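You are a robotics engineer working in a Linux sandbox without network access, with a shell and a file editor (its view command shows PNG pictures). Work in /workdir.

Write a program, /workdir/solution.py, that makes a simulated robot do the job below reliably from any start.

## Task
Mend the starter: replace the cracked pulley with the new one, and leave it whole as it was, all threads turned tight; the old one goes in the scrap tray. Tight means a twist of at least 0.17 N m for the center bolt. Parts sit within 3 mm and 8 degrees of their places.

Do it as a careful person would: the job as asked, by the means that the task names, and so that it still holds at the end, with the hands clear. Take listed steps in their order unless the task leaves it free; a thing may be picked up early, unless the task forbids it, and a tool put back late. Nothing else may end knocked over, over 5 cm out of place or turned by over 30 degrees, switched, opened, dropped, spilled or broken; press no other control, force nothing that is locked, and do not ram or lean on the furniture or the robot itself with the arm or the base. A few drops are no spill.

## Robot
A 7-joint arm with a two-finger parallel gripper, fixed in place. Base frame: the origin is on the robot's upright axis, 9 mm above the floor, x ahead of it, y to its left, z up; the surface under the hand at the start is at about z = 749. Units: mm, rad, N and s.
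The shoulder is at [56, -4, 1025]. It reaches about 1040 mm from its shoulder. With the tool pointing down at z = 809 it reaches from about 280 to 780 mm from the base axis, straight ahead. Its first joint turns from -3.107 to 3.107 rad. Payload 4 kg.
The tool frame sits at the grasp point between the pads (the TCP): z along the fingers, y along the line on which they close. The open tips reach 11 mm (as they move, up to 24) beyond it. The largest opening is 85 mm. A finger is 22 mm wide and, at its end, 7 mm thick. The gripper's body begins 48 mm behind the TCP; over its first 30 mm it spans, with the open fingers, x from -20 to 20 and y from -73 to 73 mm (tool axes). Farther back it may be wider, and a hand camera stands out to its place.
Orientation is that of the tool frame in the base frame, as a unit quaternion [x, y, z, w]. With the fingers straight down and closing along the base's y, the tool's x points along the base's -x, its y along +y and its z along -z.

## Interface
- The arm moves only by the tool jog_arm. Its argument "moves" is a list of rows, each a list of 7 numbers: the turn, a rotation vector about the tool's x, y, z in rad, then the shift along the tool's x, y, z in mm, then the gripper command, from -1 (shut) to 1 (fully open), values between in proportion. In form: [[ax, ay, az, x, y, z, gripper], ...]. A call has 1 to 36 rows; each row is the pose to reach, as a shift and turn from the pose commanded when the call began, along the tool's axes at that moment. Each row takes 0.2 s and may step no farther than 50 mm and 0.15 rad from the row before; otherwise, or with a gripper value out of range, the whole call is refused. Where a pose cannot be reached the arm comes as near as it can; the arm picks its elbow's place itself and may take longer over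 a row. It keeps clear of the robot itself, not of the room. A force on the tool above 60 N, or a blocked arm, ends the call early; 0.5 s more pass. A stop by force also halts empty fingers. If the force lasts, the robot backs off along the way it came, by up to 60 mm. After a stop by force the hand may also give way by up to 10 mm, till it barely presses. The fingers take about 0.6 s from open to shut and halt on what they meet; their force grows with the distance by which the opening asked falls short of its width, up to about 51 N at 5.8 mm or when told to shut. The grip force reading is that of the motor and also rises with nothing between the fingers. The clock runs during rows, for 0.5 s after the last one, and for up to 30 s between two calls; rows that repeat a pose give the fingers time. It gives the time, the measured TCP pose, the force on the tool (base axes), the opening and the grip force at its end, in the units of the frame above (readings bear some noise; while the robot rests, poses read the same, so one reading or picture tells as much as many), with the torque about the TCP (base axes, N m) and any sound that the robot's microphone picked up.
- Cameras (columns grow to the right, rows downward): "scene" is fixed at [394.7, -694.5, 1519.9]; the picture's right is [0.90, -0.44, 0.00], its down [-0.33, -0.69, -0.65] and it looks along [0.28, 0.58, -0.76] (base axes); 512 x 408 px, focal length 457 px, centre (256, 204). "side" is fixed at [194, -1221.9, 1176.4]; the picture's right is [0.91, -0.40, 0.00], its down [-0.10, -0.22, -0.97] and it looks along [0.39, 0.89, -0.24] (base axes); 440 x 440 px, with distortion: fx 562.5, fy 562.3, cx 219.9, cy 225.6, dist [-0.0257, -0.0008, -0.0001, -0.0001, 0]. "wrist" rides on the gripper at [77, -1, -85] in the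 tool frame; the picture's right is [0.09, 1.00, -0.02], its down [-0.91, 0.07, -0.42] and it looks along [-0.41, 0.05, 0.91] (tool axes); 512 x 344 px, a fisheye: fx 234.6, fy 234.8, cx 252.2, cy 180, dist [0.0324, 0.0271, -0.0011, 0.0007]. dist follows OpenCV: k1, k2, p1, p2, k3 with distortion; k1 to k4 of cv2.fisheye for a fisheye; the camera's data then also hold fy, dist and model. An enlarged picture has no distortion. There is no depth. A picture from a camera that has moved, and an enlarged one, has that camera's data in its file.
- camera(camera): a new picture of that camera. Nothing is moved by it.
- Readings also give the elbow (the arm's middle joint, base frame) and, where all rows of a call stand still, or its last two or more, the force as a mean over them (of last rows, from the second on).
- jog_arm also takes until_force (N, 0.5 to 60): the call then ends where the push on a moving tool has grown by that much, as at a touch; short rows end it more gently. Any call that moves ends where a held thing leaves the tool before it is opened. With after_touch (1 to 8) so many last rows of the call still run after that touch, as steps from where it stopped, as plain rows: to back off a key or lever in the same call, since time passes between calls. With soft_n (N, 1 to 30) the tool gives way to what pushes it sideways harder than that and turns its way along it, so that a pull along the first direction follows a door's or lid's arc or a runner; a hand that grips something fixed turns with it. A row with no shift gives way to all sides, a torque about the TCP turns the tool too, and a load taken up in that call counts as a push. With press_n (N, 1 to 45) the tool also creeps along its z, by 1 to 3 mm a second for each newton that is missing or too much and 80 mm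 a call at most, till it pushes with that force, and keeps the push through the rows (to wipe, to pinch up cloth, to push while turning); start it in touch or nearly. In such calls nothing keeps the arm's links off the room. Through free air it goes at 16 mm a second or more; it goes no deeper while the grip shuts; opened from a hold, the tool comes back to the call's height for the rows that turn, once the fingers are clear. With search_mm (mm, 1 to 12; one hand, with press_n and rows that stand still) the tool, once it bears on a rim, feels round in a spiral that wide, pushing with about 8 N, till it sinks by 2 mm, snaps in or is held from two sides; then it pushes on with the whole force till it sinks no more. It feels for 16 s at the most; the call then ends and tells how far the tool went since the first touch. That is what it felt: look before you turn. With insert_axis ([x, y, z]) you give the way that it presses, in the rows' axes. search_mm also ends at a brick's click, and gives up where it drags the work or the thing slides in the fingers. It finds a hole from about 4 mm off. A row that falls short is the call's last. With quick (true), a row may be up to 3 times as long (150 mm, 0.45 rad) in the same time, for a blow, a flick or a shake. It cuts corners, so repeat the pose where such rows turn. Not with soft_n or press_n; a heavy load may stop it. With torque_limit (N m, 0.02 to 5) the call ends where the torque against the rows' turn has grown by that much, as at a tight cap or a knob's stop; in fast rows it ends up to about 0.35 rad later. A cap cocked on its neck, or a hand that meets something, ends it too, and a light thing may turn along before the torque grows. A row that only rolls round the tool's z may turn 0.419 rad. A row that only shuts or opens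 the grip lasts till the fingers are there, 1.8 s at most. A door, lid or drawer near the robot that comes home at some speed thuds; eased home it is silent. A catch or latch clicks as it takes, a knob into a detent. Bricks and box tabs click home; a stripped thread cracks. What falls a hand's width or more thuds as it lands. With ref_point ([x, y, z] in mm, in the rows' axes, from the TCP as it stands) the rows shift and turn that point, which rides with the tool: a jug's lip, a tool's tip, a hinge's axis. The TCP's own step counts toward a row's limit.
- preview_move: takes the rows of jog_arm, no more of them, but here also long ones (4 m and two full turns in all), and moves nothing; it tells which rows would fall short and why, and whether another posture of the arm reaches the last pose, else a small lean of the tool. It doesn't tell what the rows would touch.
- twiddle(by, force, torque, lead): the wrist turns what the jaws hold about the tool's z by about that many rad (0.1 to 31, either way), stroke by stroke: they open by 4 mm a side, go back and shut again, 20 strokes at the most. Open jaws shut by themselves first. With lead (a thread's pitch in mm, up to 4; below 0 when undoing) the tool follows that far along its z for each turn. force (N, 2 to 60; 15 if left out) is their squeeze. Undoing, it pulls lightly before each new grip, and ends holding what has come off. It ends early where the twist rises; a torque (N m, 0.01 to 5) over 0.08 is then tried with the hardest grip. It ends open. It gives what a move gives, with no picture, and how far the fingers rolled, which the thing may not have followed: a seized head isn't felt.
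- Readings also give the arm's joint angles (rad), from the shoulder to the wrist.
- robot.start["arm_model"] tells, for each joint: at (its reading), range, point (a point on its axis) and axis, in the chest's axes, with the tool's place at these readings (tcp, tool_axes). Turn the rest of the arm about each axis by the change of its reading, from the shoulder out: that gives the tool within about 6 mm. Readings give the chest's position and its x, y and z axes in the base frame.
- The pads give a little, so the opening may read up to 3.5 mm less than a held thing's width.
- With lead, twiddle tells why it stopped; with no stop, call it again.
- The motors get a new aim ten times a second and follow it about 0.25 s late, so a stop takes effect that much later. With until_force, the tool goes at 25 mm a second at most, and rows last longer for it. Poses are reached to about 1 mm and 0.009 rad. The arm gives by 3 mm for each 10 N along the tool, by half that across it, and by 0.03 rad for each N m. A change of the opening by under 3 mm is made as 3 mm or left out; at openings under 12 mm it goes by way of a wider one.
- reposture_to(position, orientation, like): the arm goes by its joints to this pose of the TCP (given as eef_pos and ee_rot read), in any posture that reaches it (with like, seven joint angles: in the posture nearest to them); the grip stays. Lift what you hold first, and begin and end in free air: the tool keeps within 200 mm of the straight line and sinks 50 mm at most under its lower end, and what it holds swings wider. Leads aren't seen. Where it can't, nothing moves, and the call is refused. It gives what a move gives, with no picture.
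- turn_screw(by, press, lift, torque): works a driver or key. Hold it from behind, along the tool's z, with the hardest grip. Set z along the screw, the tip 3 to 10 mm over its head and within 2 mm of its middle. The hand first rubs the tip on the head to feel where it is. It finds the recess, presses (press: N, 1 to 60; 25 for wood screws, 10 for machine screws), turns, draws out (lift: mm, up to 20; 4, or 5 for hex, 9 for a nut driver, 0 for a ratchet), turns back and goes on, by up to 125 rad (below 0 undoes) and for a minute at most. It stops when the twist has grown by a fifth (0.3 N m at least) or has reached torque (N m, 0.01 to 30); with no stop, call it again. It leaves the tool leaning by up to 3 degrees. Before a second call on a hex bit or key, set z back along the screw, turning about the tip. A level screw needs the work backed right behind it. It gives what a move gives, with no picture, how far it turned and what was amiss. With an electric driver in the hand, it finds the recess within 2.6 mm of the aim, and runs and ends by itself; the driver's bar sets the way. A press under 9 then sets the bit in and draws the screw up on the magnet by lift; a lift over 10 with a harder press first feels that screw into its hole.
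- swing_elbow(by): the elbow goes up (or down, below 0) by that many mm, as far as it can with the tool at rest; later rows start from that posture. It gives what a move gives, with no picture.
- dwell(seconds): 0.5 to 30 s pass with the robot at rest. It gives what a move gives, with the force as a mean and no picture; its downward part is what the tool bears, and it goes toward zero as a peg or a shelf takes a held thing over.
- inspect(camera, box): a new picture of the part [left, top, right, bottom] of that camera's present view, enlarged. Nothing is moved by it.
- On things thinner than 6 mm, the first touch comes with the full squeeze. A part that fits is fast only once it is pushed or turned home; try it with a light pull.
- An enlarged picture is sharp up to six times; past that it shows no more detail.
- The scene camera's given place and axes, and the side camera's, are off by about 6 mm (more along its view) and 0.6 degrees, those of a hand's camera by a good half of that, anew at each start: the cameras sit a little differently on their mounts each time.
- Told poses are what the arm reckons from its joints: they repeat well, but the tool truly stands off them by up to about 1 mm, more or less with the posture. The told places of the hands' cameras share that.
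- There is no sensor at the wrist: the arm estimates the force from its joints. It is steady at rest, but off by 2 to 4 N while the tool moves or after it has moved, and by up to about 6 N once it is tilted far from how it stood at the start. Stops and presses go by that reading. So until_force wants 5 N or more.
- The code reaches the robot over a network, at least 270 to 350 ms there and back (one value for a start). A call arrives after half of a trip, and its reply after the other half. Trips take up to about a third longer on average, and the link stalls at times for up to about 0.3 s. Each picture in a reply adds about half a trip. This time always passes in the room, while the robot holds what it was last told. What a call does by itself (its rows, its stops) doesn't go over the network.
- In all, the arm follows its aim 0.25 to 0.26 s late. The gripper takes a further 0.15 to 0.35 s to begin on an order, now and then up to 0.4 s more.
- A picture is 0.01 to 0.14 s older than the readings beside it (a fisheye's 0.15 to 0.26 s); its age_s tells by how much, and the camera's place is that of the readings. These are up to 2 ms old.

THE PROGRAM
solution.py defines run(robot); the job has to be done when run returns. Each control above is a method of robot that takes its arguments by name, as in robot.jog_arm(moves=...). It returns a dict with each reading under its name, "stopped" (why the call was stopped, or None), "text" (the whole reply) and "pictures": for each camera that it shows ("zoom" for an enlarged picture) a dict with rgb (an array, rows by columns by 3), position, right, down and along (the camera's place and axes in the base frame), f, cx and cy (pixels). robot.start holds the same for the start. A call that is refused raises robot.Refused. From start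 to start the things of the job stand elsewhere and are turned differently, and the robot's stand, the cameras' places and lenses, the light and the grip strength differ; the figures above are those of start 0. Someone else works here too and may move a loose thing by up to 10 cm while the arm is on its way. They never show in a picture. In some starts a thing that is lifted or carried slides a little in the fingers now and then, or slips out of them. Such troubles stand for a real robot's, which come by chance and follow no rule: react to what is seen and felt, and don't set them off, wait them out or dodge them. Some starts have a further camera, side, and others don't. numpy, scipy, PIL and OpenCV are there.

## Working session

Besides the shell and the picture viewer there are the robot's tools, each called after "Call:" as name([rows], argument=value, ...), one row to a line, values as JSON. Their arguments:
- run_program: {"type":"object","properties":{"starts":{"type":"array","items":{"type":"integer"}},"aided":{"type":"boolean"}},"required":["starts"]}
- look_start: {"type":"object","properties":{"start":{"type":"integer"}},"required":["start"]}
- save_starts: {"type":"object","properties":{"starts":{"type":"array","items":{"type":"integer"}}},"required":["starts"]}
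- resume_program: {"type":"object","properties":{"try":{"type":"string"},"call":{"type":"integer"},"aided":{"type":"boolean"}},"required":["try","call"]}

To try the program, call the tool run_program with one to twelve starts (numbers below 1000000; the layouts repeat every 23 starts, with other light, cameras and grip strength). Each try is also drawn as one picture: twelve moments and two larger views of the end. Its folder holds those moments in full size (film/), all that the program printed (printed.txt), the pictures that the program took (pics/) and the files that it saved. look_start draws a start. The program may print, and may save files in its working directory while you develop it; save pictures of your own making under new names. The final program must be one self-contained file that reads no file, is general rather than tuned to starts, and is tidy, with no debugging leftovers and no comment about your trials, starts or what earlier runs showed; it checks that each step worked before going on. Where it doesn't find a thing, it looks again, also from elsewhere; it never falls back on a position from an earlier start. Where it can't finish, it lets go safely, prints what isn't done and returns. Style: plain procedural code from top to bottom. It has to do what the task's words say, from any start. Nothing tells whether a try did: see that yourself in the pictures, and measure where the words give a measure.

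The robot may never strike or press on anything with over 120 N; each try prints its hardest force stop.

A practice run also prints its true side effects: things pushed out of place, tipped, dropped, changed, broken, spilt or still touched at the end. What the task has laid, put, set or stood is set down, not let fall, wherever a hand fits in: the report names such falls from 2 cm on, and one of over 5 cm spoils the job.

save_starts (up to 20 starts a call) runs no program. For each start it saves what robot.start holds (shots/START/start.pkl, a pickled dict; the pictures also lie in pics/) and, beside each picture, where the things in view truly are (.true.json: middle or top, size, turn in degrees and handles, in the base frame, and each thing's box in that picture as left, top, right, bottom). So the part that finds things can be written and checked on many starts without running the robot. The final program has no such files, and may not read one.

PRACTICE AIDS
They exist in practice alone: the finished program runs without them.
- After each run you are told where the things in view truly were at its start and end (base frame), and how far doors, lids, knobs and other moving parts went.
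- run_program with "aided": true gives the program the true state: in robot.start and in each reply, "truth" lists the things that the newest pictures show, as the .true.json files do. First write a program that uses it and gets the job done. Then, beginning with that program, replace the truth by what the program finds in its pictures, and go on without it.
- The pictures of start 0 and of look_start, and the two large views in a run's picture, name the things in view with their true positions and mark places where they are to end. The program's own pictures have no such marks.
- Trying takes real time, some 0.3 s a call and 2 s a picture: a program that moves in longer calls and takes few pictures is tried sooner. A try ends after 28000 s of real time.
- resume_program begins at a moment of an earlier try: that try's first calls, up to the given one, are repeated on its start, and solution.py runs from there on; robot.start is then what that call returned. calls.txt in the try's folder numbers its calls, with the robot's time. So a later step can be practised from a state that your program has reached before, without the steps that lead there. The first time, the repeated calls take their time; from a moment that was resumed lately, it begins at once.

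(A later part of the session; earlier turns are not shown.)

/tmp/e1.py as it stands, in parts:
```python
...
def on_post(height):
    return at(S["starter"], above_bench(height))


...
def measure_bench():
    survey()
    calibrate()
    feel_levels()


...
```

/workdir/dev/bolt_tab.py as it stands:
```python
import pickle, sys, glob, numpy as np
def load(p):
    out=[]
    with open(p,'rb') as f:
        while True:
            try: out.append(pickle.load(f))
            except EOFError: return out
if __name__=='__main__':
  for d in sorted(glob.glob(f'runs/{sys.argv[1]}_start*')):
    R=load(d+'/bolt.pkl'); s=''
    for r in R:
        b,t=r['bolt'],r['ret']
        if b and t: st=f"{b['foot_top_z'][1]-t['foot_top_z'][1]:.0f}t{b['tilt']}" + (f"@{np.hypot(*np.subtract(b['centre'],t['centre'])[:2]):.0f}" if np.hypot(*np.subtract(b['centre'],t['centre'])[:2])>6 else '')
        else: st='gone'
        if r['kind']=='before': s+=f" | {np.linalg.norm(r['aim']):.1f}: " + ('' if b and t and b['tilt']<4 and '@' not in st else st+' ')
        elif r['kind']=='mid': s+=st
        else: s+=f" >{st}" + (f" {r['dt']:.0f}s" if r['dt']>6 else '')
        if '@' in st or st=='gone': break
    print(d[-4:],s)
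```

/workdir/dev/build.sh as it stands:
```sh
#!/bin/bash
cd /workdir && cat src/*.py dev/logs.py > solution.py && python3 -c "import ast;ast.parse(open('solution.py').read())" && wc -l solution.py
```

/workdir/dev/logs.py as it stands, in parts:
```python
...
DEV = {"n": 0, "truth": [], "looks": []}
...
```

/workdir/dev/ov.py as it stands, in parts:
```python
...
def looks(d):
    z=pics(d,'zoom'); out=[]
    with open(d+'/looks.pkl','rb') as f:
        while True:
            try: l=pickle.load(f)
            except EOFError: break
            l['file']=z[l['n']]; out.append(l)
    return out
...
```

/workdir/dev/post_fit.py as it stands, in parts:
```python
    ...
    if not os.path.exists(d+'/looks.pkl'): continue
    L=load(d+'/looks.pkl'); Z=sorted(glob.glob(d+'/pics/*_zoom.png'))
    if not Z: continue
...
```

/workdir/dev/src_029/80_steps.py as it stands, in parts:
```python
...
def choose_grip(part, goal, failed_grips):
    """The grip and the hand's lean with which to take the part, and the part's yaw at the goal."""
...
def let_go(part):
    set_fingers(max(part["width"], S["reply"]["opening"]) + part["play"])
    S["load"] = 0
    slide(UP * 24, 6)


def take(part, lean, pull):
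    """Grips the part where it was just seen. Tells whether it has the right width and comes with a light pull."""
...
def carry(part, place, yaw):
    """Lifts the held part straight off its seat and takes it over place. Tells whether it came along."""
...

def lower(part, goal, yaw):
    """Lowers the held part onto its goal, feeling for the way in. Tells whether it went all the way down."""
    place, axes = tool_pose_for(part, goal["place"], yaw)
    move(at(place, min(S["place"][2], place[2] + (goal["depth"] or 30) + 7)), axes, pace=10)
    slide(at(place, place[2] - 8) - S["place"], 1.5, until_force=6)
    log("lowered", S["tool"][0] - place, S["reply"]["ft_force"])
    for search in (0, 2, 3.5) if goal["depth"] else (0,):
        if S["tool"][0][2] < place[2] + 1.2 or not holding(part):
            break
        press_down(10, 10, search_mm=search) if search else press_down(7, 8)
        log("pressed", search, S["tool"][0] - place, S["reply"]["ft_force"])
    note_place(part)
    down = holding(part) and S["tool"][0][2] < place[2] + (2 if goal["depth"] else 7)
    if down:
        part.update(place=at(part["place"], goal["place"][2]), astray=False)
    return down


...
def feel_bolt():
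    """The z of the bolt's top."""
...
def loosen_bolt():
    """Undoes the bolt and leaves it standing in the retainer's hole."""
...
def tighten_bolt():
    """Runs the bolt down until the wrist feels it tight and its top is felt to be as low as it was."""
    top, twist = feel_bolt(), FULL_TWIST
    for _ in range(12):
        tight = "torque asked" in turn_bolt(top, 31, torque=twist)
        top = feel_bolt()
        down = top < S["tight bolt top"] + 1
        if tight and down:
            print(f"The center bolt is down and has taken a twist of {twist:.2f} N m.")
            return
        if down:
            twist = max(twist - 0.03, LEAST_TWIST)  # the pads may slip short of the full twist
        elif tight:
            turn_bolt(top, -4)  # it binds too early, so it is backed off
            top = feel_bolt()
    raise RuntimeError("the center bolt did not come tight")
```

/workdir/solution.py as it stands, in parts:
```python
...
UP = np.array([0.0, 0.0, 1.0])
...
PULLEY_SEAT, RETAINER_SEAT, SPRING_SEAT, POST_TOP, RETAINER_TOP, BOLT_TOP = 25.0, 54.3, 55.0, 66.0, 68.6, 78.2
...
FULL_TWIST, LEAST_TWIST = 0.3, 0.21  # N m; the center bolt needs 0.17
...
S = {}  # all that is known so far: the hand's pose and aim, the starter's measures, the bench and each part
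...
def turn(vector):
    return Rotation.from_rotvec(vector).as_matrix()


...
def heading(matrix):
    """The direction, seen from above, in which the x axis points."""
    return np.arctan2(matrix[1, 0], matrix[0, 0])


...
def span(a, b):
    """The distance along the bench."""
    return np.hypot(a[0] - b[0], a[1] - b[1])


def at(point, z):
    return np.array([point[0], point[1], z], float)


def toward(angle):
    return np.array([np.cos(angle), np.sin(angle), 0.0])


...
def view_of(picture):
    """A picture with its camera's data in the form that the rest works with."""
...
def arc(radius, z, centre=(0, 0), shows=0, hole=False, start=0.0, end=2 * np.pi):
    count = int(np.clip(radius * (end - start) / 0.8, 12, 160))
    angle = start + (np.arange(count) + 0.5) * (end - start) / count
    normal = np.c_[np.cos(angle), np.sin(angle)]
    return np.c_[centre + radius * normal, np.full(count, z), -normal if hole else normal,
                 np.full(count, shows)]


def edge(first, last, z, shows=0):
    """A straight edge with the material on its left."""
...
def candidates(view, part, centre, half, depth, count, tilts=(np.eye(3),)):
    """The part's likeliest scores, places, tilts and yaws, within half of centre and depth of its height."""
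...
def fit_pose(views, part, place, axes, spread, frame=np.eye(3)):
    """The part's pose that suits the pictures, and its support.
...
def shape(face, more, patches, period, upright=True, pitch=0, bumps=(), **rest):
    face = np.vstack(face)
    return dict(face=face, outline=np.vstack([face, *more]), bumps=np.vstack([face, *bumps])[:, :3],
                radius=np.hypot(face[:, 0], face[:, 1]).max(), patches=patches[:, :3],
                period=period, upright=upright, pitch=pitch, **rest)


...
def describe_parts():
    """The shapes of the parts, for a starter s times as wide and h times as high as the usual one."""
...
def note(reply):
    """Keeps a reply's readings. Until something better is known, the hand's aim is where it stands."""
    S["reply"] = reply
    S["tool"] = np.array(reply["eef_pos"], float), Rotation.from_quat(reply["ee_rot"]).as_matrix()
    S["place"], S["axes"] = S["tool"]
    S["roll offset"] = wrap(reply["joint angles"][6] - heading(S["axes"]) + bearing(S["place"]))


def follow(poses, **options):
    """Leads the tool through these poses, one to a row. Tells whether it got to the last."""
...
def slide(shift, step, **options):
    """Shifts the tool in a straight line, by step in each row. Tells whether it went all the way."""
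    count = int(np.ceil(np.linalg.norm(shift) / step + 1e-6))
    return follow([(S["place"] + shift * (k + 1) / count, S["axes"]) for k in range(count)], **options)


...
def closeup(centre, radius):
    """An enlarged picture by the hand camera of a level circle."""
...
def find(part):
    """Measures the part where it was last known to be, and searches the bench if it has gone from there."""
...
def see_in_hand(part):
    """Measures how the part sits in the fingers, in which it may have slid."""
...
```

```bash
cd /workdir && cat dev/e1.py; sed -n 250,270p src/80_steps.py; python3 - <<'E'
import re,glob
def rep(a,b):
    hits=[f for f in glob.glob('src/*.py') if a in open(f).read()]
    assert len(hits)==1,(a,hits)
    t=open(hits[0]).read(); assert t.count(a)==1; open(hits[0],'w').write(t.replace(a,b))
rep('''def lower(part, goal, yaw):''','''def line_up(place, axes):
    """Aims the tool at a nearby pose, again until the readings show it to stand right there."""
    for tolerance in np.linspace(0.2, 0.6, 15):
        if not follow([(place, axes)] * 3, until_force=8) or span(S["tool"][0], place) < tolerance:
            return


def lower(part, goal, yaw):''')
rep('''    slide(at(place, place[2] - 8) - S["place"], 1.5, until_force=6)
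''','''    searches, slack = ((0, 2, 3.5), 2) if goal["depth"] else ((0,), 7)
    if part is S["retainer"] and goal["depth"]:
        searches, slack = (0,), 3.5  # the bolt guides it, and the spring may hold it up a little
        line_up(place + UP * (goal["depth"] + 1), axes)  # the bolt's tip is about to enter the post
        line_up(place + UP * (goal["depth"] - 2), axes)  # and now to meet the thread
    slide(at(place, place[2] - 8) - S["place"], 1.5, until_force=6)
''')
rep('''for search in (0, 2, 3.5) if goal["depth"] else (0,):''','for search in searches:')
rep('''place[2] + (2 if goal["depth"] else 7)''','place[2] + slack')
rep('''    top, twist = feel_bolt(), FULL_TWIST
''','''    top, twist, down = feel_bolt(), FULL_TWIST, False
''')
rep('''        down = top < S["tight bolt top"] + 1
''','''        was_down, down = down, top < S["tight bolt top"] + 1
''')
rep('''        if down:
            twist =''','''        if was_down and down:
            twist =''')
E
cat > dev/exp_bolt3.py <<'E'


def run(robot):
    global line_up
    S.update({"robot": robot, "opening": 85.0, "load": 0, "height": 1.0, "camera error": np.zeros(6), "spots taken": []})
    note(robot.start)
    lens = view_of(robot.start["pictures"]["wrist"])
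    S["lens"] = dict(lens, eye=(lens["eye"] - S["place"]) @ S["axes"], axes=S["axes"].T @ lens["axes"])
    measure_bench(); loosen_bolt()
    part = S["retainer"]; rng = np.random.default_rng(int(S["starter"][0] * 10)); real = line_up
    def bolt():
        b = [t for t in DEV["truth"] if t["name"] == "center bolt"]
        return (round(span(b[0]['centre'], S['starter'])), round(b[0]['foot_top_z'][1] - S['tight bolt top']), b[0]['tilt']) if b else (999, 0, 0)
    for _ in range(12):
        find(part)
        goal = {"place": on_post(RETAINER_SEAT), "yaw": rng.uniform(0, 6.3), "depth": (POST_TOP - RETAINER_SEAT) * S["height"] + 2, "tray": None}
        grip, lean, yaw = choose_grip(part, goal, [])
        part.update(grip)
        if not take(part, lean, 12): loosen_bolt(); continue
        for variant in rng.permutation([0, 0, 1, 1]):
            line_up = real if variant else lambda *a: None
            goal["place"] = on_post(RETAINER_SEAT) + 0.5 * toward(rng.uniform(0, 6.3))
            if not carry(part, goal["place"], yaw): break
            see_in_hand(part); before = bolt()
            t0 = S["reply"]["time_s"]; ok = lower(part, goal, yaw); dt = S["reply"]["time_s"] - t0
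            closeup(part["place"] + UP * 20, 35)
            print(variant, int(ok), round(dt), *before, *bolt(), file=open("trials.txt", "a"))
            if bolt()[0] > 7: let_go(part); return
        let_go(part)
    slide(UP * 60, 20)
E
dev/build.sh && cat dev/exp_bolt3.py >> solution.py
```

```text
def rep(f, a, b):
    p='/workdir/src/'+f; s=open(p).read(); assert s.count(a)==1, (f, a, s.count(a)); open(p,'w').write(s.replace(a,b))
def cut(f, a, b, new):
    p='/workdir/src/'+f; s=open(p).read(); i=s.index(a); j=s.index(b,i) if b else len(s); open(p,'w').write(s[:i]+new+s[j:])
    return came and holding(part)


def lower(part, goal, yaw):
    """Lowers the held part onto its goal, feeling for the way in. Tells whether it went all the way down."""
    place, axes = tool_pose_for(part, goal["place"], yaw)
    move(at(place, min(S["place"][2], place[2] + (goal["depth"] or 30) + 7)), axes, pace=10)
    slide(at(place, place[2] - 8) - S["place"], 1.5, until_force=6)
    log("lowered", S["tool"][0] - place, S["reply"]["ft_force"])
    for search in (0, 2, 3.5) if goal["depth"] else (0,):
        if S["tool"][0][2] < place[2] + 1.2 or not holding(part):
            break
        press_down(10, 10, search_mm=search) if search else press_down(7, 8)
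        log("pressed", search, S["tool"][0] - place, S["reply"]["ft_force"])
    note_place(part)
    down = holding(part) and S["tool"][0][2] < place[2] + (2 if goal["depth"] else 7)
    if down:
        part.update(place=at(part["place"], goal["place"][2]), astray=False)
    return down


1436 solution.py
```

Call:
run_program(starts=[155,156,157,158,160,161,146,115,1025], aided=true)

```text
start 155: the program ran to its end; ended at 1489 s after 749 calls; force stops 0; side effects: none; picture: runs/036_start155/film.png
truly, at the start (base frame, mm): new pulley middle [735.0, 136.0, 693.0], turned 136.0 degrees; starter pawl middle [727.0, -230.0, 725.0], turned -80.0 degrees; starter pawl middle [710.0, -160.0, 725.0], turned 100.0 degrees; pawl retainer middle [718.0, -195.0, 740.0], turned -80.0 degrees; center bolt middle [718.0, -195.0, 744.0], turned -80.0 degrees; cracked pulley middle [718.0, -195.0, 718.0], turned -80.0 degrees; scrap tray top [474.0, -330.0, 682.0], turned -108.0 degrees; scrap tray middle [474.0, -330.0, 689.0], turned -108.0 degrees
truly, at the end (base frame, mm): new pulley middle [735.0, 136.0, 693.0], turned 136.0 degrees; starter pawl middle [727.0, -230.0, 725.0], turned -81.0 degrees; starter pawl middle [710.0, -160.0, 725.0], turned 100.0 degrees; pawl retainer middle [718.0, -195.0, 740.0], turned -12.0 degrees; center bolt middle [718.0, -195.0, 752.0], turned 78.0 degrees; cracked pulley middle [718.0, -195.0, 718.0], turned -80.0 degrees; scrap tray top [474.0, -330.0, 682.0], turned -108.0 degrees; leaflet middle [1000.0, -222.0, 803.0], turned -88.0 degrees; scrap tray middle [474.0, -330.0, 689.0], turned -108.0 degrees

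start 156: the program ran to its end; ended at 935 s after 408 calls; force stops 0; side effects: none; picture: runs/036_start156/film.png
truly, at the start (base frame, mm): new pulley middle [532.0, -497.0, 770.0], turned -175.0 degrees; starter pawl middle [599.0, -277.0, 801.0], turned 76.0 degrees; pawl retainer middle [593.0, -311.0, 815.0], turned -104.0 degrees; center bolt middle [593.0, -311.0, 819.0], turned -104.0 degrees; cracked pulley middle [593.0, -311.0, 794.0], turned -104.0 degrees; scrap tray top [656.0, 14.0, 760.0], turned -116.0 degrees; chain lube can middle [340.0, -324.0, 840.0], turned 7.0 degrees
truly, at the end (base frame, mm): new pulley middle [532.0, -497.0, 770.0], turned -175.0 degrees; starter pawl middle [588.0, -345.0, 801.0], turned -103.0 degrees; starter pawl middle [598.0, -276.0, 801.0], turned 78.0 degrees; pawl retainer middle [593.0, -310.0, 815.0], turned -162.0 degrees; center bolt middle [527.0, -143.0, 763.0], turned -25.0 degrees; cracked pulley middle [593.0, -311.0, 794.0], turned -103.0 degrees; scrap tray top [656.0, 14.0, 760.0], turned -116.0 degrees; chain lube can middle [340.0, -324.0, 840.0], turned 7.0 degrees; leaflet middle [861.0, -452.0, 883.0], turned -110.0 degrees; scrap tray middle [656.0, 14.0, 766.0], turned -116.0 degrees

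start 157: the program ran to its end; ended at 1317 s after 648 calls; force stops 0; side effects: the hand isn't clear of rc retainer; picture: runs/036_start157/film.png
truly, at the start (base frame, mm): new pulley middle [679.0, -387.0, 764.0], turned -180.0 degrees; starter pawl middle [671.0, -258.0, 795.0], turned -84.0 degrees; pawl retainer middle [665.0, -223.0, 809.0], turned -84.0 degrees; center bolt middle [665.0, -223.0, 814.0], turned -84.0 degrees; cracked pulley middle [665.0, -223.0, 788.0], turned -84.0 degrees; scrap tray top [580.0, 5.0, 753.0], turned -109.0 degrees; paint can middle [399.0, -251.0, 825.0], turned 0.0 degrees
truly, at the end (base frame, mm): new pulley middle [679.0, -387.0, 764.0], turned -180.0 degrees; starter pawl middle [671.0, -257.0, 795.0], turned -84.0 degrees; pawl retainer middle [665.0, -222.0, 809.0], turned -57.0 degrees; center bolt middle [671.0, -220.0, 822.0], turned 0.0 degrees; cracked pulley middle [665.0, -223.0, 788.0], turned -84.0 degrees; scrap tray top [580.0, 5.0, 753.0], turned -109.0 degrees; leaflet middle [903.0, -166.0, 876.0], turned -94.0 degrees; scrap tray middle [580.0, 5.0, 760.0], turned -109.0 degrees; paint can middle [399.0, -251.0, 825.0], turned 0.0 degrees

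start 158: the program ran to its end; ended at 1180 s after 572 calls; force stops 0; side effects: none; picture: runs/036_start158/film.png
truly, at the start (base frame, mm): new pulley middle [272.0, -670.0, 818.0], turned -154.0 degrees; starter pawl middle [386.0, -567.0, 848.0], turned -148.0 degrees; starter pawl middle [447.0, -521.0, 848.0], turned 32.0 degrees; pawl retainer middle [417.0, -544.0, 863.0], turned -148.0 degrees; center bolt middle [417.0, -544.0, 867.0], turned -148.0 degrees; cracked pulley middle [417.0, -544.0, 842.0], turned -148.0 degrees; scrap tray top [615.0, -353.0, 807.0], turned -168.0 degrees
truly, at the end (base frame, mm): new pulley middle [272.0, -670.0, 818.0], turned -154.0 degrees; starter pawl middle [386.0, -567.0, 848.0], turned -148.0 degrees; starter pawl middle [447.0, -521.0, 848.0], turned 32.0 degrees; pawl retainer middle [416.0, -544.0, 863.0], turned 5.0 degrees; center bolt middle [417.0, -544.0, 874.0], turned 125.0 degrees; cracked pulley middle [417.0, -544.0, 842.0], turned -148.0 degrees; scrap tray top [615.0, -353.0, 807.0], turned -168.0 degrees; scrap tray middle [615.0, -353.0, 814.0], turned -168.0 degrees; leaflet middle [553.0, -875.0, 940.0], turned -149.0 degrees

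start 160: the program ran to its end; ended at 1458 s after 757 calls; force stops 0; side effects: none; picture: runs/036_start160/film.png
truly, at the start (base frame, mm): new pulley middle [587.0, 110.0, 756.0], turned -10.0 degrees; starter pawl middle [657.0, -206.0, 784.0], turned -88.0 degrees; starter pawl middle [650.0, -143.0, 784.0], turned 92.0 degrees; pawl retainer middle [654.0, -175.0, 798.0], turned -88.0 degrees; center bolt middle [654.0, -175.0, 801.0], turned -88.0 degrees; cracked pulley middle [654.0, -175.0, 778.0], turned -88.0 degrees; scrap tray top [615.0, -427.0, 747.0], turned -68.0 degrees; paint can middle [436.0, -143.0, 817.0], turned 36.0 degrees; scrap tray middle [615.0, -427.0, 753.0], turned -68.0 degrees
truly, at the end (base frame, mm): new pulley middle [587.0, 110.0, 756.0], turned -10.0 degrees; starter pawl middle [658.0, -206.0, 784.0], turned -88.0 degrees; starter pawl middle [650.0, -143.0, 784.0], turned 92.0 degrees; pawl retainer middle [654.0, -174.0, 798.0], turned -7.0 degrees; center bolt middle [654.0, -175.0, 808.0], turned -6.0 degrees; cracked pulley middle [654.0, -175.0, 778.0], turned -88.0 degrees; scrap tray top [615.0, -427.0, 747.0], turned -68.0 degrees; leaflet middle [878.0, -169.0, 868.0], turned -100.0 degrees; paint can middle [436.0, -143.0, 817.0], turned 36.0 degrees; scrap tray middle [615.0, -427.0, 753.0], turned -68.0 degrees

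start 161: the program ran to its end; ended at 488 s after 154 calls; force stops 0; side effects: the hand isn't clear of rc retainer; picture: runs/036_start161/film.png
truly, at the start (base frame, mm): new pulley middle [638.0, -400.0, 764.0], turned 13.0 degrees; starter pawl middle [666.0, -261.0, 795.0], turned -93.0 degrees; starter pawl middle [664.0, -189.0, 795.0], turned 87.0 degrees; pawl retainer middle [665.0, -225.0, 810.0], turned -93.0 degrees; center bolt middle [665.0, -225.0, 814.0], turned -93.0 degrees; cracked pulley middle [665.0, -225.0, 789.0], turned -93.0 degrees; scrap tray top [683.0, 38.0, 753.0], turned -73.0 degrees; brake fluid bottle middle [377.0, -152.0, 859.0], turned -39.0 degrees; chain lube can middle [419.0, -459.0, 835.0], turned 60.0 degrees; scrap tray middle [683.0, 38.0, 760.0], turned -73.0 degrees
truly, at the end (base frame, mm): new pulley middle [638.0, -400.0, 764.0], turned 13.0 degrees; starter pawl middle [666.0, -261.0, 795.0], turned -93.0 degrees; starter pawl middle [664.0, -189.0, 795.0], turned 87.0 degrees; pawl retainer middle [665.0, -224.0, 810.0], turned -131.0 degrees; center bolt middle [662.0, -217.0, 823.0], turned -153.0 degrees; cracked pulley middle [665.0, -225.0, 789.0], turned -93.0 degrees; scrap tray top [683.0, 38.0, 753.0], turned -73.0 degrees; scrap tray middle [683.0, 38.0, 760.0], turned -73.0 degrees; brake fluid bottle middle [377.0, -152.0, 859.0], turned -39.0 degrees; leaflet middle [993.0, -156.0, 878.0], turned -90.0 degrees; chain lube can middle [419.0, -459.0, 835.0], turned 60.0 degrees

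start 146: the program ran to its end; ended at 616 s after 206 calls; force stops 0; side effects: the hand isn't clear of rc retainer; picture: runs/036_start146/film.png
truly, at the start (base frame, mm): new pulley middle [675.0, 22.0, 676.0], turned 31.0 degrees; starter pawl middle [688.0, -300.0, 704.0], turned -88.0 degrees; starter pawl middle [681.0, -236.0, 704.0], turned 92.0 degrees; pawl retainer middle [685.0, -268.0, 718.0], turned -88.0 degrees; center bolt middle [685.0, -268.0, 722.0], turned -88.0 degrees; cracked pulley middle [685.0, -268.0, 699.0], turned -88.0 degrees; scrap tray top [625.0, -461.0, 667.0], turned -76.0 degrees
truly, at the end (base frame, mm): new pulley middle [675.0, 22.0, 676.0], turned 31.0 degrees; starter pawl middle [688.0, -300.0, 704.0], turned -88.0 degrees; starter pawl middle [681.0, -236.0, 704.0], turned 92.0 degrees; friction spring middle [685.0, -268.0, 717.0], turned -88.0 degrees; pawl retainer middle [685.0, -270.0, 718.0], turned -35.0 degrees; center bolt middle [683.0, -235.0, 726.0], turned -109.0 degrees; cracked pulley middle [685.0, -268.0, 699.0], turned -88.0 degrees; scrap tray top [625.0, -461.0, 667.0], turned -76.0 degrees; scrap tray middle [625.0, -461.0, 673.0], turned -76.0 degrees; leaflet middle [912.0, -373.0, 786.0], turned -87.0 degrees; spray can middle [570.0, -666.0, 755.0], turned 78.0 degrees; mineral spirits bottle middle [773.0, -700.0, 777.0], turned -108.0 degrees

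start 115: the program ran to its end; ended at 1458 s after 739 calls; force stops 0; side effects: none; picture: runs/036_start115/film.png
truly, at the start (base frame, mm): new pulley middle [638.0, -400.0, 764.0], turned 13.0 degrees; starter pawl middle [666.0, -261.0, 795.0], turned -93.0 degrees; starter pawl middle [665.0, -189.0, 795.0], turned 87.0 degrees; pawl retainer middle [665.0, -225.0, 810.0], turned -93.0 degrees; center bolt middle [665.0, -225.0, 814.0], turned -93.0 degrees; cracked pulley middle [665.0, -225.0, 789.0], turned -93.0 degrees; scrap tray top [683.0, 39.0, 753.0], turned -73.0 degrees; brake fluid bottle middle [377.0, -152.0, 859.0], turned -39.0 degrees
truly, at the end (base frame, mm): new pulley middle [638.0, -400.0, 764.0], turned 13.0 degrees; starter pawl middle [666.0, -260.0, 795.0], turned -93.0 degrees; starter pawl middle [665.0, -189.0, 795.0], turned 87.0 degrees; pawl retainer middle [666.0, -226.0, 810.0], turned -24.0 degrees; center bolt middle [665.0, -225.0, 822.0], turned -20.0 degrees; cracked pulley middle [665.0, -225.0, 789.0], turned -93.0 degrees; scrap tray top [683.0, 39.0, 753.0], turned -73.0 degrees; brake fluid bottle middle [377.0, -152.0, 859.0], turned -39.0 degrees; scrap tray middle [683.0, 39.0, 760.0], turned -73.0 degrees; mineral spirits bottle middle [834.0, -489.0, 869.0], turned -79.0 degrees; leaflet middle [993.0, -155.0, 878.0], turned -90.0 degrees

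start 1025: the program ran to its end; ended at 846 s after 333 calls; force stops 0; side effects: the hand isn't clear of rc retainer; picture: runs/036_start1025/film.png
truly, at the start (base frame, mm): new pulley middle [680.0, -254.0, 794.0], turned 158.0 degrees; starter pawl middle [744.0, -116.0, 826.0], turned -79.0 degrees; starter pawl middle [724.0, -45.0, 826.0], turned 101.0 degrees; pawl retainer middle [734.0, -80.0, 841.0], turned -79.0 degrees; center bolt middle [734.0, -80.0, 845.0], turned -79.0 degrees; cracked pulley middle [734.0, -80.0, 819.0], turned -79.0 degrees; scrap tray top [699.0, 298.0, 783.0], turned -53.0 degrees; mineral spirits bottle middle [500.0, -59.0, 910.0], turned -58.0 degrees; spark plug socket middle [568.0, 66.0, 830.0], turned -133.0 degrees
truly, at the end (base frame, mm): new pulley middle [680.0, -254.0, 794.0], turned 158.0 degrees; starter pawl middle [724.0, -45.0, 826.0], turned 101.0 degrees; friction spring middle [734.0, -80.0, 840.0], turned -79.0 degrees; pawl retainer middle [733.0, -82.0, 841.0], turned -27.0 degrees; center bolt middle [486.0, -412.0, 786.0], turned -98.0 degrees; cracked pulley middle [734.0, -80.0, 819.0], turned -79.0 degrees; scrap tray top [699.0, 298.0, 783.0], turned -53.0 degrees; spark plug socket middle [568.0, 66.0, 830.0], turned -133.0 degrees; mineral spirits bottle middle [500.0, -59.0, 910.0], turned -58.0 degrees; leaflet middle [999.0, -148.0, 920.0], turned -94.0 degrees; scrap tray middle [699.0, 298.0, 790.0], turned -53.0 degrees
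```

```bash
cd /workdir && cp dev/final_029.py solution.py; cat > dev/trials.py <<'E'
import glob, sys, numpy as np
T=[]
for f in sorted(glob.glob(f'runs/{sys.argv[1]}_start*/trials.txt')):
    t=np.loadtxt(f,ndmin=2).astype(int); T.append(t)
    print(f[5:-11],len(t),[tuple(r.tolist()) for r in t if r[8]>2 or r[6]>3 or not r[1]])
T=np.vstack(T)
for v in np.unique(T[:,0]):
    t=T[T[:,0]==v]; print('variant',v,'n',len(t),'lost',(t[:,6]>7).sum(),'leaning',((t[:,8]>10)&(t[:,6]<=7)).sum(),'cocked',((t[:,8]>2)&(t[:,8]<=10)).sum(),'time',t[:,2].mean().round(1))
E
python3 dev/trials.py 036
```

```text
036_start1025 17 [(1, 1, 22, 1, 21, 0, 4, 14, 24), (0, 1, 7, 1, 21, 1, 415, -55, 70)]
036_start115 47 []
036_start146 6 [(1, 1, 28, 1, 18, 0, 34, 4, 180)]
036_start155 48 []
036_start156 22 [(1, 0, 7, 1, 21, 0, 1, 11, 8), (0, 1, 6, 181, -52, 70, 181, -52, 70)]
036_start157 38 [(0, 1, 6, 1, 22, 0, 7, 15, 42), (1, 1, 23, 7, 36, 42, 6, 15, 42), (0, 1, 6, 6, 36, 42, 7, 15, 44), (1, 1, 23, 6, 35, 45, 7, 15, 45), (1, 1, 31, 7, 35, 45, 7, 15, 45), (0, 1, 6, 6, 35, 45, 6, 15, 45), (0, 1, 6, 6, 36, 45, 6, 15, 45), (1, 1, 39, 7, 36, 46, 7, 15, 47), (1, 1, 20, 6, 35, 46, 8, 13, 57)]
036_start158 31 [(1, 1, 10, 1, 22, 0, 4, 13, 23)]
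036_start160 48 []
036_start161 5 [(0, 1, 7, 1, 21, 0, 6, 13, 56), (1, 1, 28, 7, 34, 55, 6, 13, 55), (1, 1, 9, 8, 33, 57, 8, 12, 58)]
variant 0 n 129 lost 2 leaning 5 cocked 0 time 6.4
variant 1 n 133 lost 3 leaning 7 cocked 1 time 20.2
```

```bash
cd /workdir; md5sum solution.py; cat > dev/ev36.py <<'E'
import sys, glob, os, json, numpy as np
sys.path.insert(0,'dev'); sys.path.insert(0,'.')
from bolt_tab import load
np.set_printoptions(precision=2,suppress=True,linewidth=200)
good=[]
for d in sorted(glob.glob('runs/036_start*')):
    L=load(d+'/looks.pkl'); T=np.loadtxt(d+'/trials.txt',ndmin=2).astype(int)
    H=[];k=0
    for l in L:
        if l['kind']=='held': H.append((k,l)); k+=1
        else: k=0
    sh=[x.split('shift')[1].strip() for x in open(d+'/log.txt') if ' shift ' in x]
    lo=[x.split('lowered')[1].strip() for x in open(d+'/log.txt') if ' lowered ' in x]
    assert len(H)==len(T)==len(lo)
    ax=[t for t in L[3]['truth'] if t['name']=='pawl retainer'][0]
    es=[]
    for i,((k,l),t) in enumerate(zip(H,T)):
        if t[5]>5: break
        r=[x for x in l['truth'] if x['name']=='pawl retainer'][0]
        e=(l['place']-[*r['centre'][:2],r['foot_top_z'][0]]); e[:2]-=l['starter'][:2]-ax['centre'][:2]
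        e=e@l['view']['hand'][1]
        if t[8]>2 or t[6]>3: print(d[-4:],i,'k',k,'pic',l['n'],'var',t[0],t[6:],'err tool',e,'sup',round(l['support'],2),'tilt',r['tilt'],'shift',sh[i] if len(sh)==len(T) else '', 'low',lo[i])
        else: good.append([k,*e,l['support']]); es.append(e)
    print('    ',d[-4:],'good mean',np.mean(es,0),'sd',np.std(es,0))
good=np.array(good)
for k in range(4): print(k,good[good[:,0]==k].mean(0),good[good[:,0]==k].std(0))
E
python3 dev/ev36.py
```

```text
aafa065b6c0db0f6740206004a7a6b35  solution.py
1025 11 k 3 pic 31 var 1 [ 4 14 24] err tool [-0.42 -0.15  0.27] sup 0.99 tilt 0 shift [-0.2  -0.32  0.1 ] [ 0.03 -0.02  0.  ] low [-0.55 -0.14  0.06] [-1.0, 0.4, -1.1]
1025 16 k 0 pic 43 var 0 [415 -55  70] err tool [ 0.91 -0.22 -1.35] sup 0.83 tilt 1 shift [0.1  0.07 0.2 ] [ 0.03 -0.08  0.  ] low [-0.03 -0.5   0.38] [-1.5, -1.3, 0.6]
     1025 good mean [-0.01 -0.29 -0.15] sd [0.42 0.41 0.28]
     t115 good mean [-0.09  0.15 -0.01] sd [0.37 0.38 0.38]
t146 5 k 1 pic 18 var 1 [ 34   4 180] err tool [ 0.63  0.24 -0.73] sup 1.0 tilt 0 shift [0.35 0.03 0.16] [ 0.03 -0.06 -0.  ] low [-0.04 -0.08 -0.5 ] [-1.3, 0.0, 0.1]
     t146 good mean [ 0.73 -0.3  -0.4 ] sd [0.34 0.28 0.22]
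     t155 good mean [0.26 0.18 0.34] sd [0.37 0.32 0.39]
t156 20 k 0 pic 52 var 1 [ 1 11  8] err tool [-0.46  1.07 -0.05] sup 0.99 tilt 0 shift [-0.5   0.4   0.34] [ 0.04  0.4  -0.  ] low [ 2.66  3.26 12.88] [-0.3, -0.4, -1.9]
     t156 good mean [-0.18  0.54 -0.1 ] sd [0.29 0.31 0.37]
t157 29 k 1 pic 72 var 0 [ 7 15 42] err tool [ 0.35 -0.57  0.97] sup 0.98 tilt 0 shift [0.18 0.09 0.27] [ 0.02 -0.03  0.  ] low [-0.4   0.06 -0.03] [-1.0, -0.5, 2.3]
     t157 good mean [0.34 0.05 0.72] sd [0.36 0.45 0.5 ]
t158 0 k 0 pic 7 var 1 [ 4 13 23] err tool [ 0.19 -0.03  0.81] sup 0.99 tilt 0 shift [-0.28  0.11  0.12] [ 0.03  0.18 -0.  ] low [-0.05 -0.02  1.91] [0.0, 1.0, 0.1]
     t158 good mean [0.41 0.75 0.45] sd [0.28 0.35 0.5 ]
     t160 good mean [0.04 0.3  1.04] sd [0.49 0.56 0.38]
t161 2 k 2 pic 11 var 0 [ 6 13 56] err tool [-0.07  0.31  0.1 ] sup 0.99 tilt 0 shift [ 0.18 -0.05  0.42] [ 0.02  0.26 -0.  ] low [ 0.9  -0.53 -0.1 ] [-0.8, 1.1, 0.8]
     t161 good mean [-0.72  0.63 -0.68] sd [0.14 0.29 0.04]
0 [0.   0.06 0.25 0.29 0.94] [0.   0.47 0.53 0.66 0.07]
1 [1.   0.13 0.26 0.31 0.95] [0.   0.41 0.42 0.57 0.05]
2 [2.   0.16 0.28 0.38 0.96] [0.   0.44 0.5  0.54 0.04]
3 [3.   0.15 0.2  0.55 0.96] [0.   0.45 0.49 0.55 0.05]
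```

```bash
cd /workdir && cat > dev/ev36b.py <<'E'
import sys, glob, os, json, pickle, numpy as np
sys.path.insert(0,'dev'); sys.path.insert(0,'.')
from bolt_tab import load
from PIL import Image
import solution as s
from multiprocessing import Pool
np.set_printoptions(precision=2,suppress=True,linewidth=200)
def one(d):
    L=load(d+'/looks.pkl'); T=np.loadtxt(d+'/trials.txt',ndmin=2).astype(int); Z=sorted(glob.glob(d+'/pics/*_zoom.png'),key=lambda p:int(os.path.basename(p).split('_')[0]))
    H=[];k=0
    for l in L:
        if l['kind']=='held': H.append((k,l)); k+=1
        else: k=0
    rng=np.random.default_rng(int(L[-1]['starter'][0]*10)); out=[]; lastk=3
    for i,((k,l),t) in enumerate(zip(H,T)):
        if t[5]>5 or l['n']>=len(Z): break
        if k==0:
            if lastk<3: rng.uniform(0,6.3)
            rng.uniform(0,6.3); perm=rng.permutation([0,0,1,1])
        lastk=k
        aim=0.5*s.toward(rng.uniform(0,6.3))
        if perm[k]!=t[0]: print('desync',d,i); break
        sz,h=l['size'],l['height']; v=dict(l['view'],rgb=np.array(Image.open(Z[l['n']]).convert('RGB')),load=0); frame=v['hand'][1]; v.pop('hand')
        c=[8*sz/np.cos(np.pi/6)*s.toward(a*np.pi/3)[:2] for a in range(6)]
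        part=dict(s.shape([s.edge(c[j-1],c[j],0) for j in range(6)],[],s.arc(3,0),np.pi/3,blur=0.3),axes=np.eye(3))
        top=l['place']+l['axes'][:,2]*(14.3*h+9.6*sz)
        cs=s.candidates(v,part,top,3,0,1)
        p,a,sup=s.fit_pose([v],part,cs[0][1],s.turn(s.UP*cs[0][3]),[2,2,.01,1e-4,1e-4,.1])
        out.append(dict(d=d[-4:],i=i,bad=t[8]>2 or t[6]>3,var=t[0],off=((p-top)@frame)[:2],aim=(aim@frame)[:2],sup=sup,yaw=np.degrees(s.heading(a))%60,
                        intool=((p-l['view']['hand'][0])@frame),ret=(l['place']-l['view']['hand'][0])@frame,pic=Z[l['n']]))
    return out
if __name__=='__main__':
    R=Pool(4).map(one,sorted(glob.glob('runs/036_start*'))); pickle.dump(R,open('dev/ev36.pkl','wb'))
    A=[]
    for r in R:
        o=np.array([x['off'] for x in r]); print(r[0]['d'],len(r),'off mean',o.mean(0),'sd',o.std(0),'sup',np.mean([x['sup'] for x in r]).round(2))
        for x in r: x['tot']=np.linalg.norm(x['off']-[o[:,0].mean(),0]+x['aim']); A.append(x)
    tot=np.array([x['tot'] for x in A])
    for x in A:
        if x['bad']: print(x['d'],x['i'],'var',x['var'],'off',x['off'],'aim',x['aim'],'tot %.2f pct %.0f'%(x['tot'],100*(tot<x['tot']).mean()),'sup %.2f yaw %.0f'%(x['sup'],x['yaw']),x['ret'])
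E
OMP_NUM_THREADS=1 python3 dev/ev36b.py
```

```text
1025 17 off mean [ 1.84 -0.65] sd [0.95 1.11] sup 0.37
t115 47 off mean [1.84 0.16] sd [0.68 1.27] sup 0.38
t146 6 off mean [ 1.18 -0.41] sd [0.58 1.45] sup 0.37
t155 45 off mean [2.04 0.15] sd [0.7  1.29] sup 0.44
t156 21 off mean [1.76 0.45] sd [0.69 1.16] sup 0.36
t157 30 off mean [ 1.48 -0.55] sd [0.92 0.9 ] sup 0.37
t158 31 off mean [2.23 0.61] sd [0.92 1.17] sup 0.35
t160 48 off mean [ 0.99 -0.19] sd [0.56 0.97] sup 0.35
t161 3 off mean [ 2.38 -0.69] sd [0.63 0.7 ] sup 0.36
1025 11 var 1 off [ 2.98 -0.09] aim [ 0.35 -0.36] tot 1.56 pct 67 sup 0.38 yaw 44 [ 0.48 -0.08 26.67]
1025 16 var 0 off [ 2.13 -2.14] aim [0.31 0.39] tot 1.84 pct 79 sup 0.36 yaw 41 [ 0.04  0.07 26.05]
t146 5 var 1 off [2.09 1.3 ] aim [0.02 0.5 ] tot 2.02 pct 85 sup 0.37 yaw 53 [ 0.88  0.14 26.56]
t156 20 var 1 off [1.46 1.81] aim [-0.5   0.07] tot 2.04 pct 85 sup 0.38 yaw 48 [-0.08  0.4  26.35]
t157 29 var 0 off [ 1.31 -1.19] aim [-0.47  0.17] tot 1.20 pct 50 sup 0.41 yaw 15 [ 0.77  0.2  27.17]
t158 0 var 1 off [2.35 1.33] aim [ 0.46 -0.19] tot 1.29 pct 56 sup 0.33 yaw 37 [ 0.07  0.11 26.11]
t161 2 var 0 off [ 1.54 -1.2 ] aim [0.25 0.43] tot 0.97 pct 36 sup 0.42 yaw 25 [-0.31  0.42 27.3 ]
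```

```bash
cd /workdir && python3 - <<'E'
import sys, glob, os, pickle, numpy as np
sys.path.insert(0,'dev'); sys.path.insert(0,'.')
from bolt_tab import load
from PIL import Image
import solution as s
np.set_printoptions(precision=2,suppress=True,linewidth=200)
# measure the head's width and height from held pictures
for d in ('115','160','155','157'):
    d='runs/036_start'+d; L=[l for l in load(d+'/looks.pkl') if l['kind']=='held'][:16:4]; Z=sorted(glob.glob(d+'/pics/*_zoom.png')); res=[]
    for l in L:
        sz,h=l['size'],l['height']; v=dict(l['view'],rgb=np.array(Image.open(Z[l['n']]).convert('RGB')),load=0); frame=v.pop('hand')[1]; best=[]
        for w in np.arange(6.6,8.01,0.1):
            c=[w*sz/np.cos(np.pi/6)*s.toward(a*np.pi/3)[:2] for a in range(6)]
            part=dict(s.shape([s.edge(c[j-1],c[j],0) for j in range(6)],[],s.arc(3,0),np.pi/3,blur=0.3),axes=np.eye(3))
            top=l['place']+l['axes'][:,2]*(14.3*h+9.6*h)
            cs=s.candidates(v,part,top,4,0,1)[0]; best.append((round(cs[0],2),round(w,1),*((cs[1]-top)@frame)[:2]))
        res.append(max(best))
    print(d[-3:],round(sz,2),round(h,2),np.array(res).ravel())
E
```

```text
115 1.02 0.99 [ 0.88  6.9   0.3  -0.47  0.9   6.8  -0.25  0.03  0.85  6.8   0.27 -0.74  0.92  6.7   0.91  0.64]
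160 0.91 0.87 [ 0.9   6.8  -0.73  0.53  0.84  6.9  -0.06 -0.24  0.92  6.8  -0.11  0.55  0.87  6.7   0.18  0.77]
155 1.03 1.01 [ 0.94  6.7   0.82 -0.38  0.9   6.7   1.45  0.18  0.93  6.8   0.02  1.03  0.89  6.7   1.18  0.41]
157 1.0 0.97 [ 0.82  6.9   0.05 -0.5   0.79  6.7   0.19 -0.46  0.87  6.8   0.9   0.1   0.83  6.8  -0.04 -1.12]
```

```bash
cd /workdir && sed -i 's/c=\[8\*sz/c=[6.8*sz/; s/14.3\*h+9.6\*sz/23.9*h/' dev/ev36b.py && OMP_NUM_THREADS=1 python3 dev/ev36b.py; python3 - <<'E'
import pickle, numpy as np
R=pickle.load(open('/workdir/dev/ev36.pkl','rb'))
o=np.array([x['off'] for r in R for x in r]); print(np.histogram(np.linalg.norm(o-o.mean(0),axis=1),np.arange(0,2,0.2)))
print(np.array([x['off'] for x in R[1][:16]]).round(1).tolist())
E
```

```text
desync runs/036_start155 45
1025 17 off mean [ 0.38 -0.39] sd [0.51 0.56] sup 0.78
t115 47 off mean [0.62 0.01] sd [0.44 0.51] sup 0.79
t146 6 off mean [0.22 0.01] sd [0.42 0.58] sup 0.75
t155 45 off mean [0.8  0.07] sd [0.51 0.55] sup 0.83
t156 21 off mean [0.26 0.03] sd [0.39 0.51] sup 0.82
t157 30 off mean [0.25 0.16] sd [0.44 0.47] sup 0.77
t158 31 off mean [0.2  0.56] sd [0.37 0.54] sup 0.83
t160 48 off mean [-0.51  0.34] sd [0.41 0.47] sup 0.84
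t161 3 off mean [ 0.62 -0.23] sd [0.41 0.49] sup 0.85
1025 11 var 1 off [ 0.99 -0.4 ] aim [ 0.35 -0.36] tot 1.22 pct 85 sup 0.82 yaw 42 [ 0.48 -0.08 26.67]
1025 16 var 0 off [ 1.45 -0.37] aim [0.31 0.39] tot 1.38 pct 94 sup 1.00 yaw 41 [ 0.04  0.07 26.05]
t146 5 var 1 off [0.61 0.63] aim [0.02 0.5 ] tot 1.20 pct 82 sup 0.83 yaw 53 [ 0.88  0.14 26.56]
t156 20 var 1 off [0.28 0.68] aim [-0.5   0.07] tot 0.89 pct 57 sup 0.98 yaw 49 [-0.08  0.4  26.35]
t157 29 var 0 off [-0.06  0.07] aim [-0.47  0.17] tot 0.81 pct 51 sup 0.70 yaw 16 [ 0.77  0.2  27.17]
t158 0 var 1 off [ 0.39 -0.54] aim [ 0.46 -0.19] tot 0.97 pct 64 sup 0.87 yaw 37 [ 0.07  0.11 26.11]
t161 2 var 0 off [ 0.05 -0.22] aim [0.25 0.43] tot 0.38 pct 18 sup 0.87 yaw 26 [-0.31  0.42 27.3 ]
(array([ 8, 21, 52, 50, 53, 39, 18,  6,  0]), array([0. , 0.2, 0.4, 0.6, 0.8, 1. , 1.2, 1.4, 1.6, 1.8]))
[[0.3, -0.4], [0.8, -0.4], [-0.0, -0.7], [0.7, 0.1], [-0.1, 0.1], [0.9, -0.3], [1.3, 0.3], [1.0, 0.2], [0.2, -0.7], [0.5, 0.5], [0.7, 0.3], [0.0, 0.0], [0.8, 0.8], [1.4, -0.2], [0.9, 0.0], [1.3, -0.8]]
```

```bash
cd /workdir && grep -n "log(" src/*.py | grep -i -E "calib|level|felt|camera" ; grep -h -E "calib|level|felt|top" runs/036_start160/log.txt | head -6 | cut -c1-200; cat > dev/ev36c.py <<'E'
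import sys, glob, os, pickle, numpy as np
sys.path.insert(0,'dev'); sys.path.insert(0,'.')
from bolt_tab import load
from PIL import Image
import solution as s
np.set_printoptions(precision=2,suppress=True,linewidth=200)
R={r[0]['d']:r for r in pickle.load(open('dev/ev36.pkl','rb'))}
for d in sorted(glob.glob('runs/036_start*')):
    L=load(d+'/looks.pkl'); Z=sorted(glob.glob(d+'/pics/*_zoom.png')); sz,h=L[-1]['size'],L[-1]['height']
    s.S.update(size=sz,height=h,starter=L[-1]['starter']); s.describe_parts()
    c=[7.85*sz*s.toward(a*np.pi/3)[:2] for a in range(6)]
    part=dict(s.shape([s.edge(c[j-1],c[j],0) for j in range(6)],[],s.arc(3,0),np.pi/3,blur=0.3),axes=np.eye(3))
    out=[]
    for l in [l for l in L if l['name']=='retainer'][1:4]:
        v=dict(l['view'],rgb=np.array(Image.open(Z[l['n']]).convert('RGB')))
        rp,_,_=s.fit_pose([v],s.S['retainer'],v['eye']+(l['place']-v['eye'])*sz/l['size'],np.eye(3),[3,3,3,1e-4,1e-4,1e-4])
        top=rp+s.UP*23.9*h
        cs=s.candidates(v,part,top,3,0,1)[0]
        p,a,sup=s.fit_pose([v],part,cs[1],s.turn(s.UP*cs[3]),[2,2,.01,1e-4,1e-4,.1])
        ray=(v['eye']-p)/(v['eye']-p)[2]; n=np.hypot(*ray[:2])
        out.append([(top-p)[:2]@ray[:2]/n**2,np.cross(ray,top-p)[2]/n,sup])
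    tr={t['name']:t for t in L[3]['truth']}
    o=np.array([x['off'] for x in R[d[-4:]]]).mean(0); it=np.array([x['intool'] for x in R[d[-4:]]]).mean(0); rt=np.array([x['ret'] for x in R[d[-4:]]]).mean(0)
    print(d[-4:],'s %.2f h %.2f'%(sz,h),'true-model %.1f'%(tr['center bolt']['foot_top_z'][1]-tr['pawl retainer']['foot_top_z'][0]-23.9*h),'dz,side,sup',np.array(out)[[0,2]].ravel(),'held dz %.2f'%(-o[0]/0.87),'y',o[1].round(2),'bolt',it,'ret',rt)
E
python3 dev/ev36c.py
```

```text
src/40_map.py:66:    levels = np.log(cv2.GaussianBlur(view["rgb"].astype(np.float32), (0, 0), 1.0) + 8)
src/80_steps.py:89:        log("calibration", len(looks), result.cost, result.x * spread * [1, 1, 1, 100, 1, 1, 1, 1e3, 1e3, 1e3])
src/80_steps.py:120:    log("levels", brim, bench, S["height"], S["size"])
67.2 calibration 4 4.746 [ 1.33 -1.59 -5.73  2.47  2.99 -1.09  1.78 -0.58  4.04 -4.4 ]
94.2 levels 791.241 742.397 0.871 0.905
106.7 bolt top 69.288
199.9 bolt top 71.806
286.8 bolt top 74.0
341.6   note ['fingers rolled: -10.123', 'strokes: 4', 'stopped: it has come off its thread and is still held'] [652.9, -174.7, 842.5] 14.1
1025 s 1.04 h 1.01 true-model 0.8 dz,side,sup [ 0.05 -0.23  0.9   0.38 -0.01  0.83] held dz -0.43 y -0.39 bolt [ 0.57 -0.46  2.46] ret [ 0.18 -0.08 26.61]
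t115 s 1.02 h 0.99 true-model 0.2 dz,side,sup [-0.24 -0.01  0.9  -0.33 -0.03  0.85] held dz -0.71 y 0.01 bolt [0.62 0.03 2.84] ret [-0.   -0.01 26.62]
t146 s 0.92 h 0.89 true-model 0.8 dz,side,sup [-0.21 -0.08  0.87  0.   -0.04  0.82] held dz -0.25 y 0.01 bolt [0.88 0.17 5.34] ret [ 0.66  0.13 26.58]
t155 s 1.03 h 1.01 true-model 0.9 dz,side,sup [-0.4  -0.12  0.92 -0.32 -0.19  0.83] held dz -0.92 y 0.07 bolt [0.95 0.19 2.61] ret [ 0.22  0.07 26.73]
t156 s 1.00 h 0.97 true-model 0.9 dz,side,sup [-0.19  0.04  0.87 -0.04  0.03  0.85] held dz -0.30 y 0.03 bolt [0.25 0.35 3.63] ret [ 0.07  0.29 26.72]
t157 s 1.00 h 0.97 true-model 0.7 dz,side,sup [-0.14 -0.08  0.87 -0.09 -0.13  0.85] held dz -0.29 y 0.16 bolt [0.51 0.19 3.42] ret [ 0.25  0.02 26.69]
t158 s 1.09 h 0.96 true-model 0.2 dz,side,sup [ 0.26  0.2   0.98  0.48 -0.08  0.88] held dz -0.23 y 0.56 bolt [0.33 0.98 3.44] ret [ 0.12  0.37 26.28]
t160 s 0.91 h 0.87 true-model 1.2 dz,side,sup [0.27 0.14 0.88 0.01 0.09 0.83] held dz 0.58 y 0.34 bolt [-0.42  0.38  6.18] ret [ 0.14  0.03 26.99]
t161 s 1.02 h 0.99 true-model 0.4 dz,side,sup [0.36 0.01 0.92 0.24 0.07 0.83] held dz -0.71 y -0.23 bolt [0.07 0.16 3.4 ] ret [-0.33  0.4  27.05]
```

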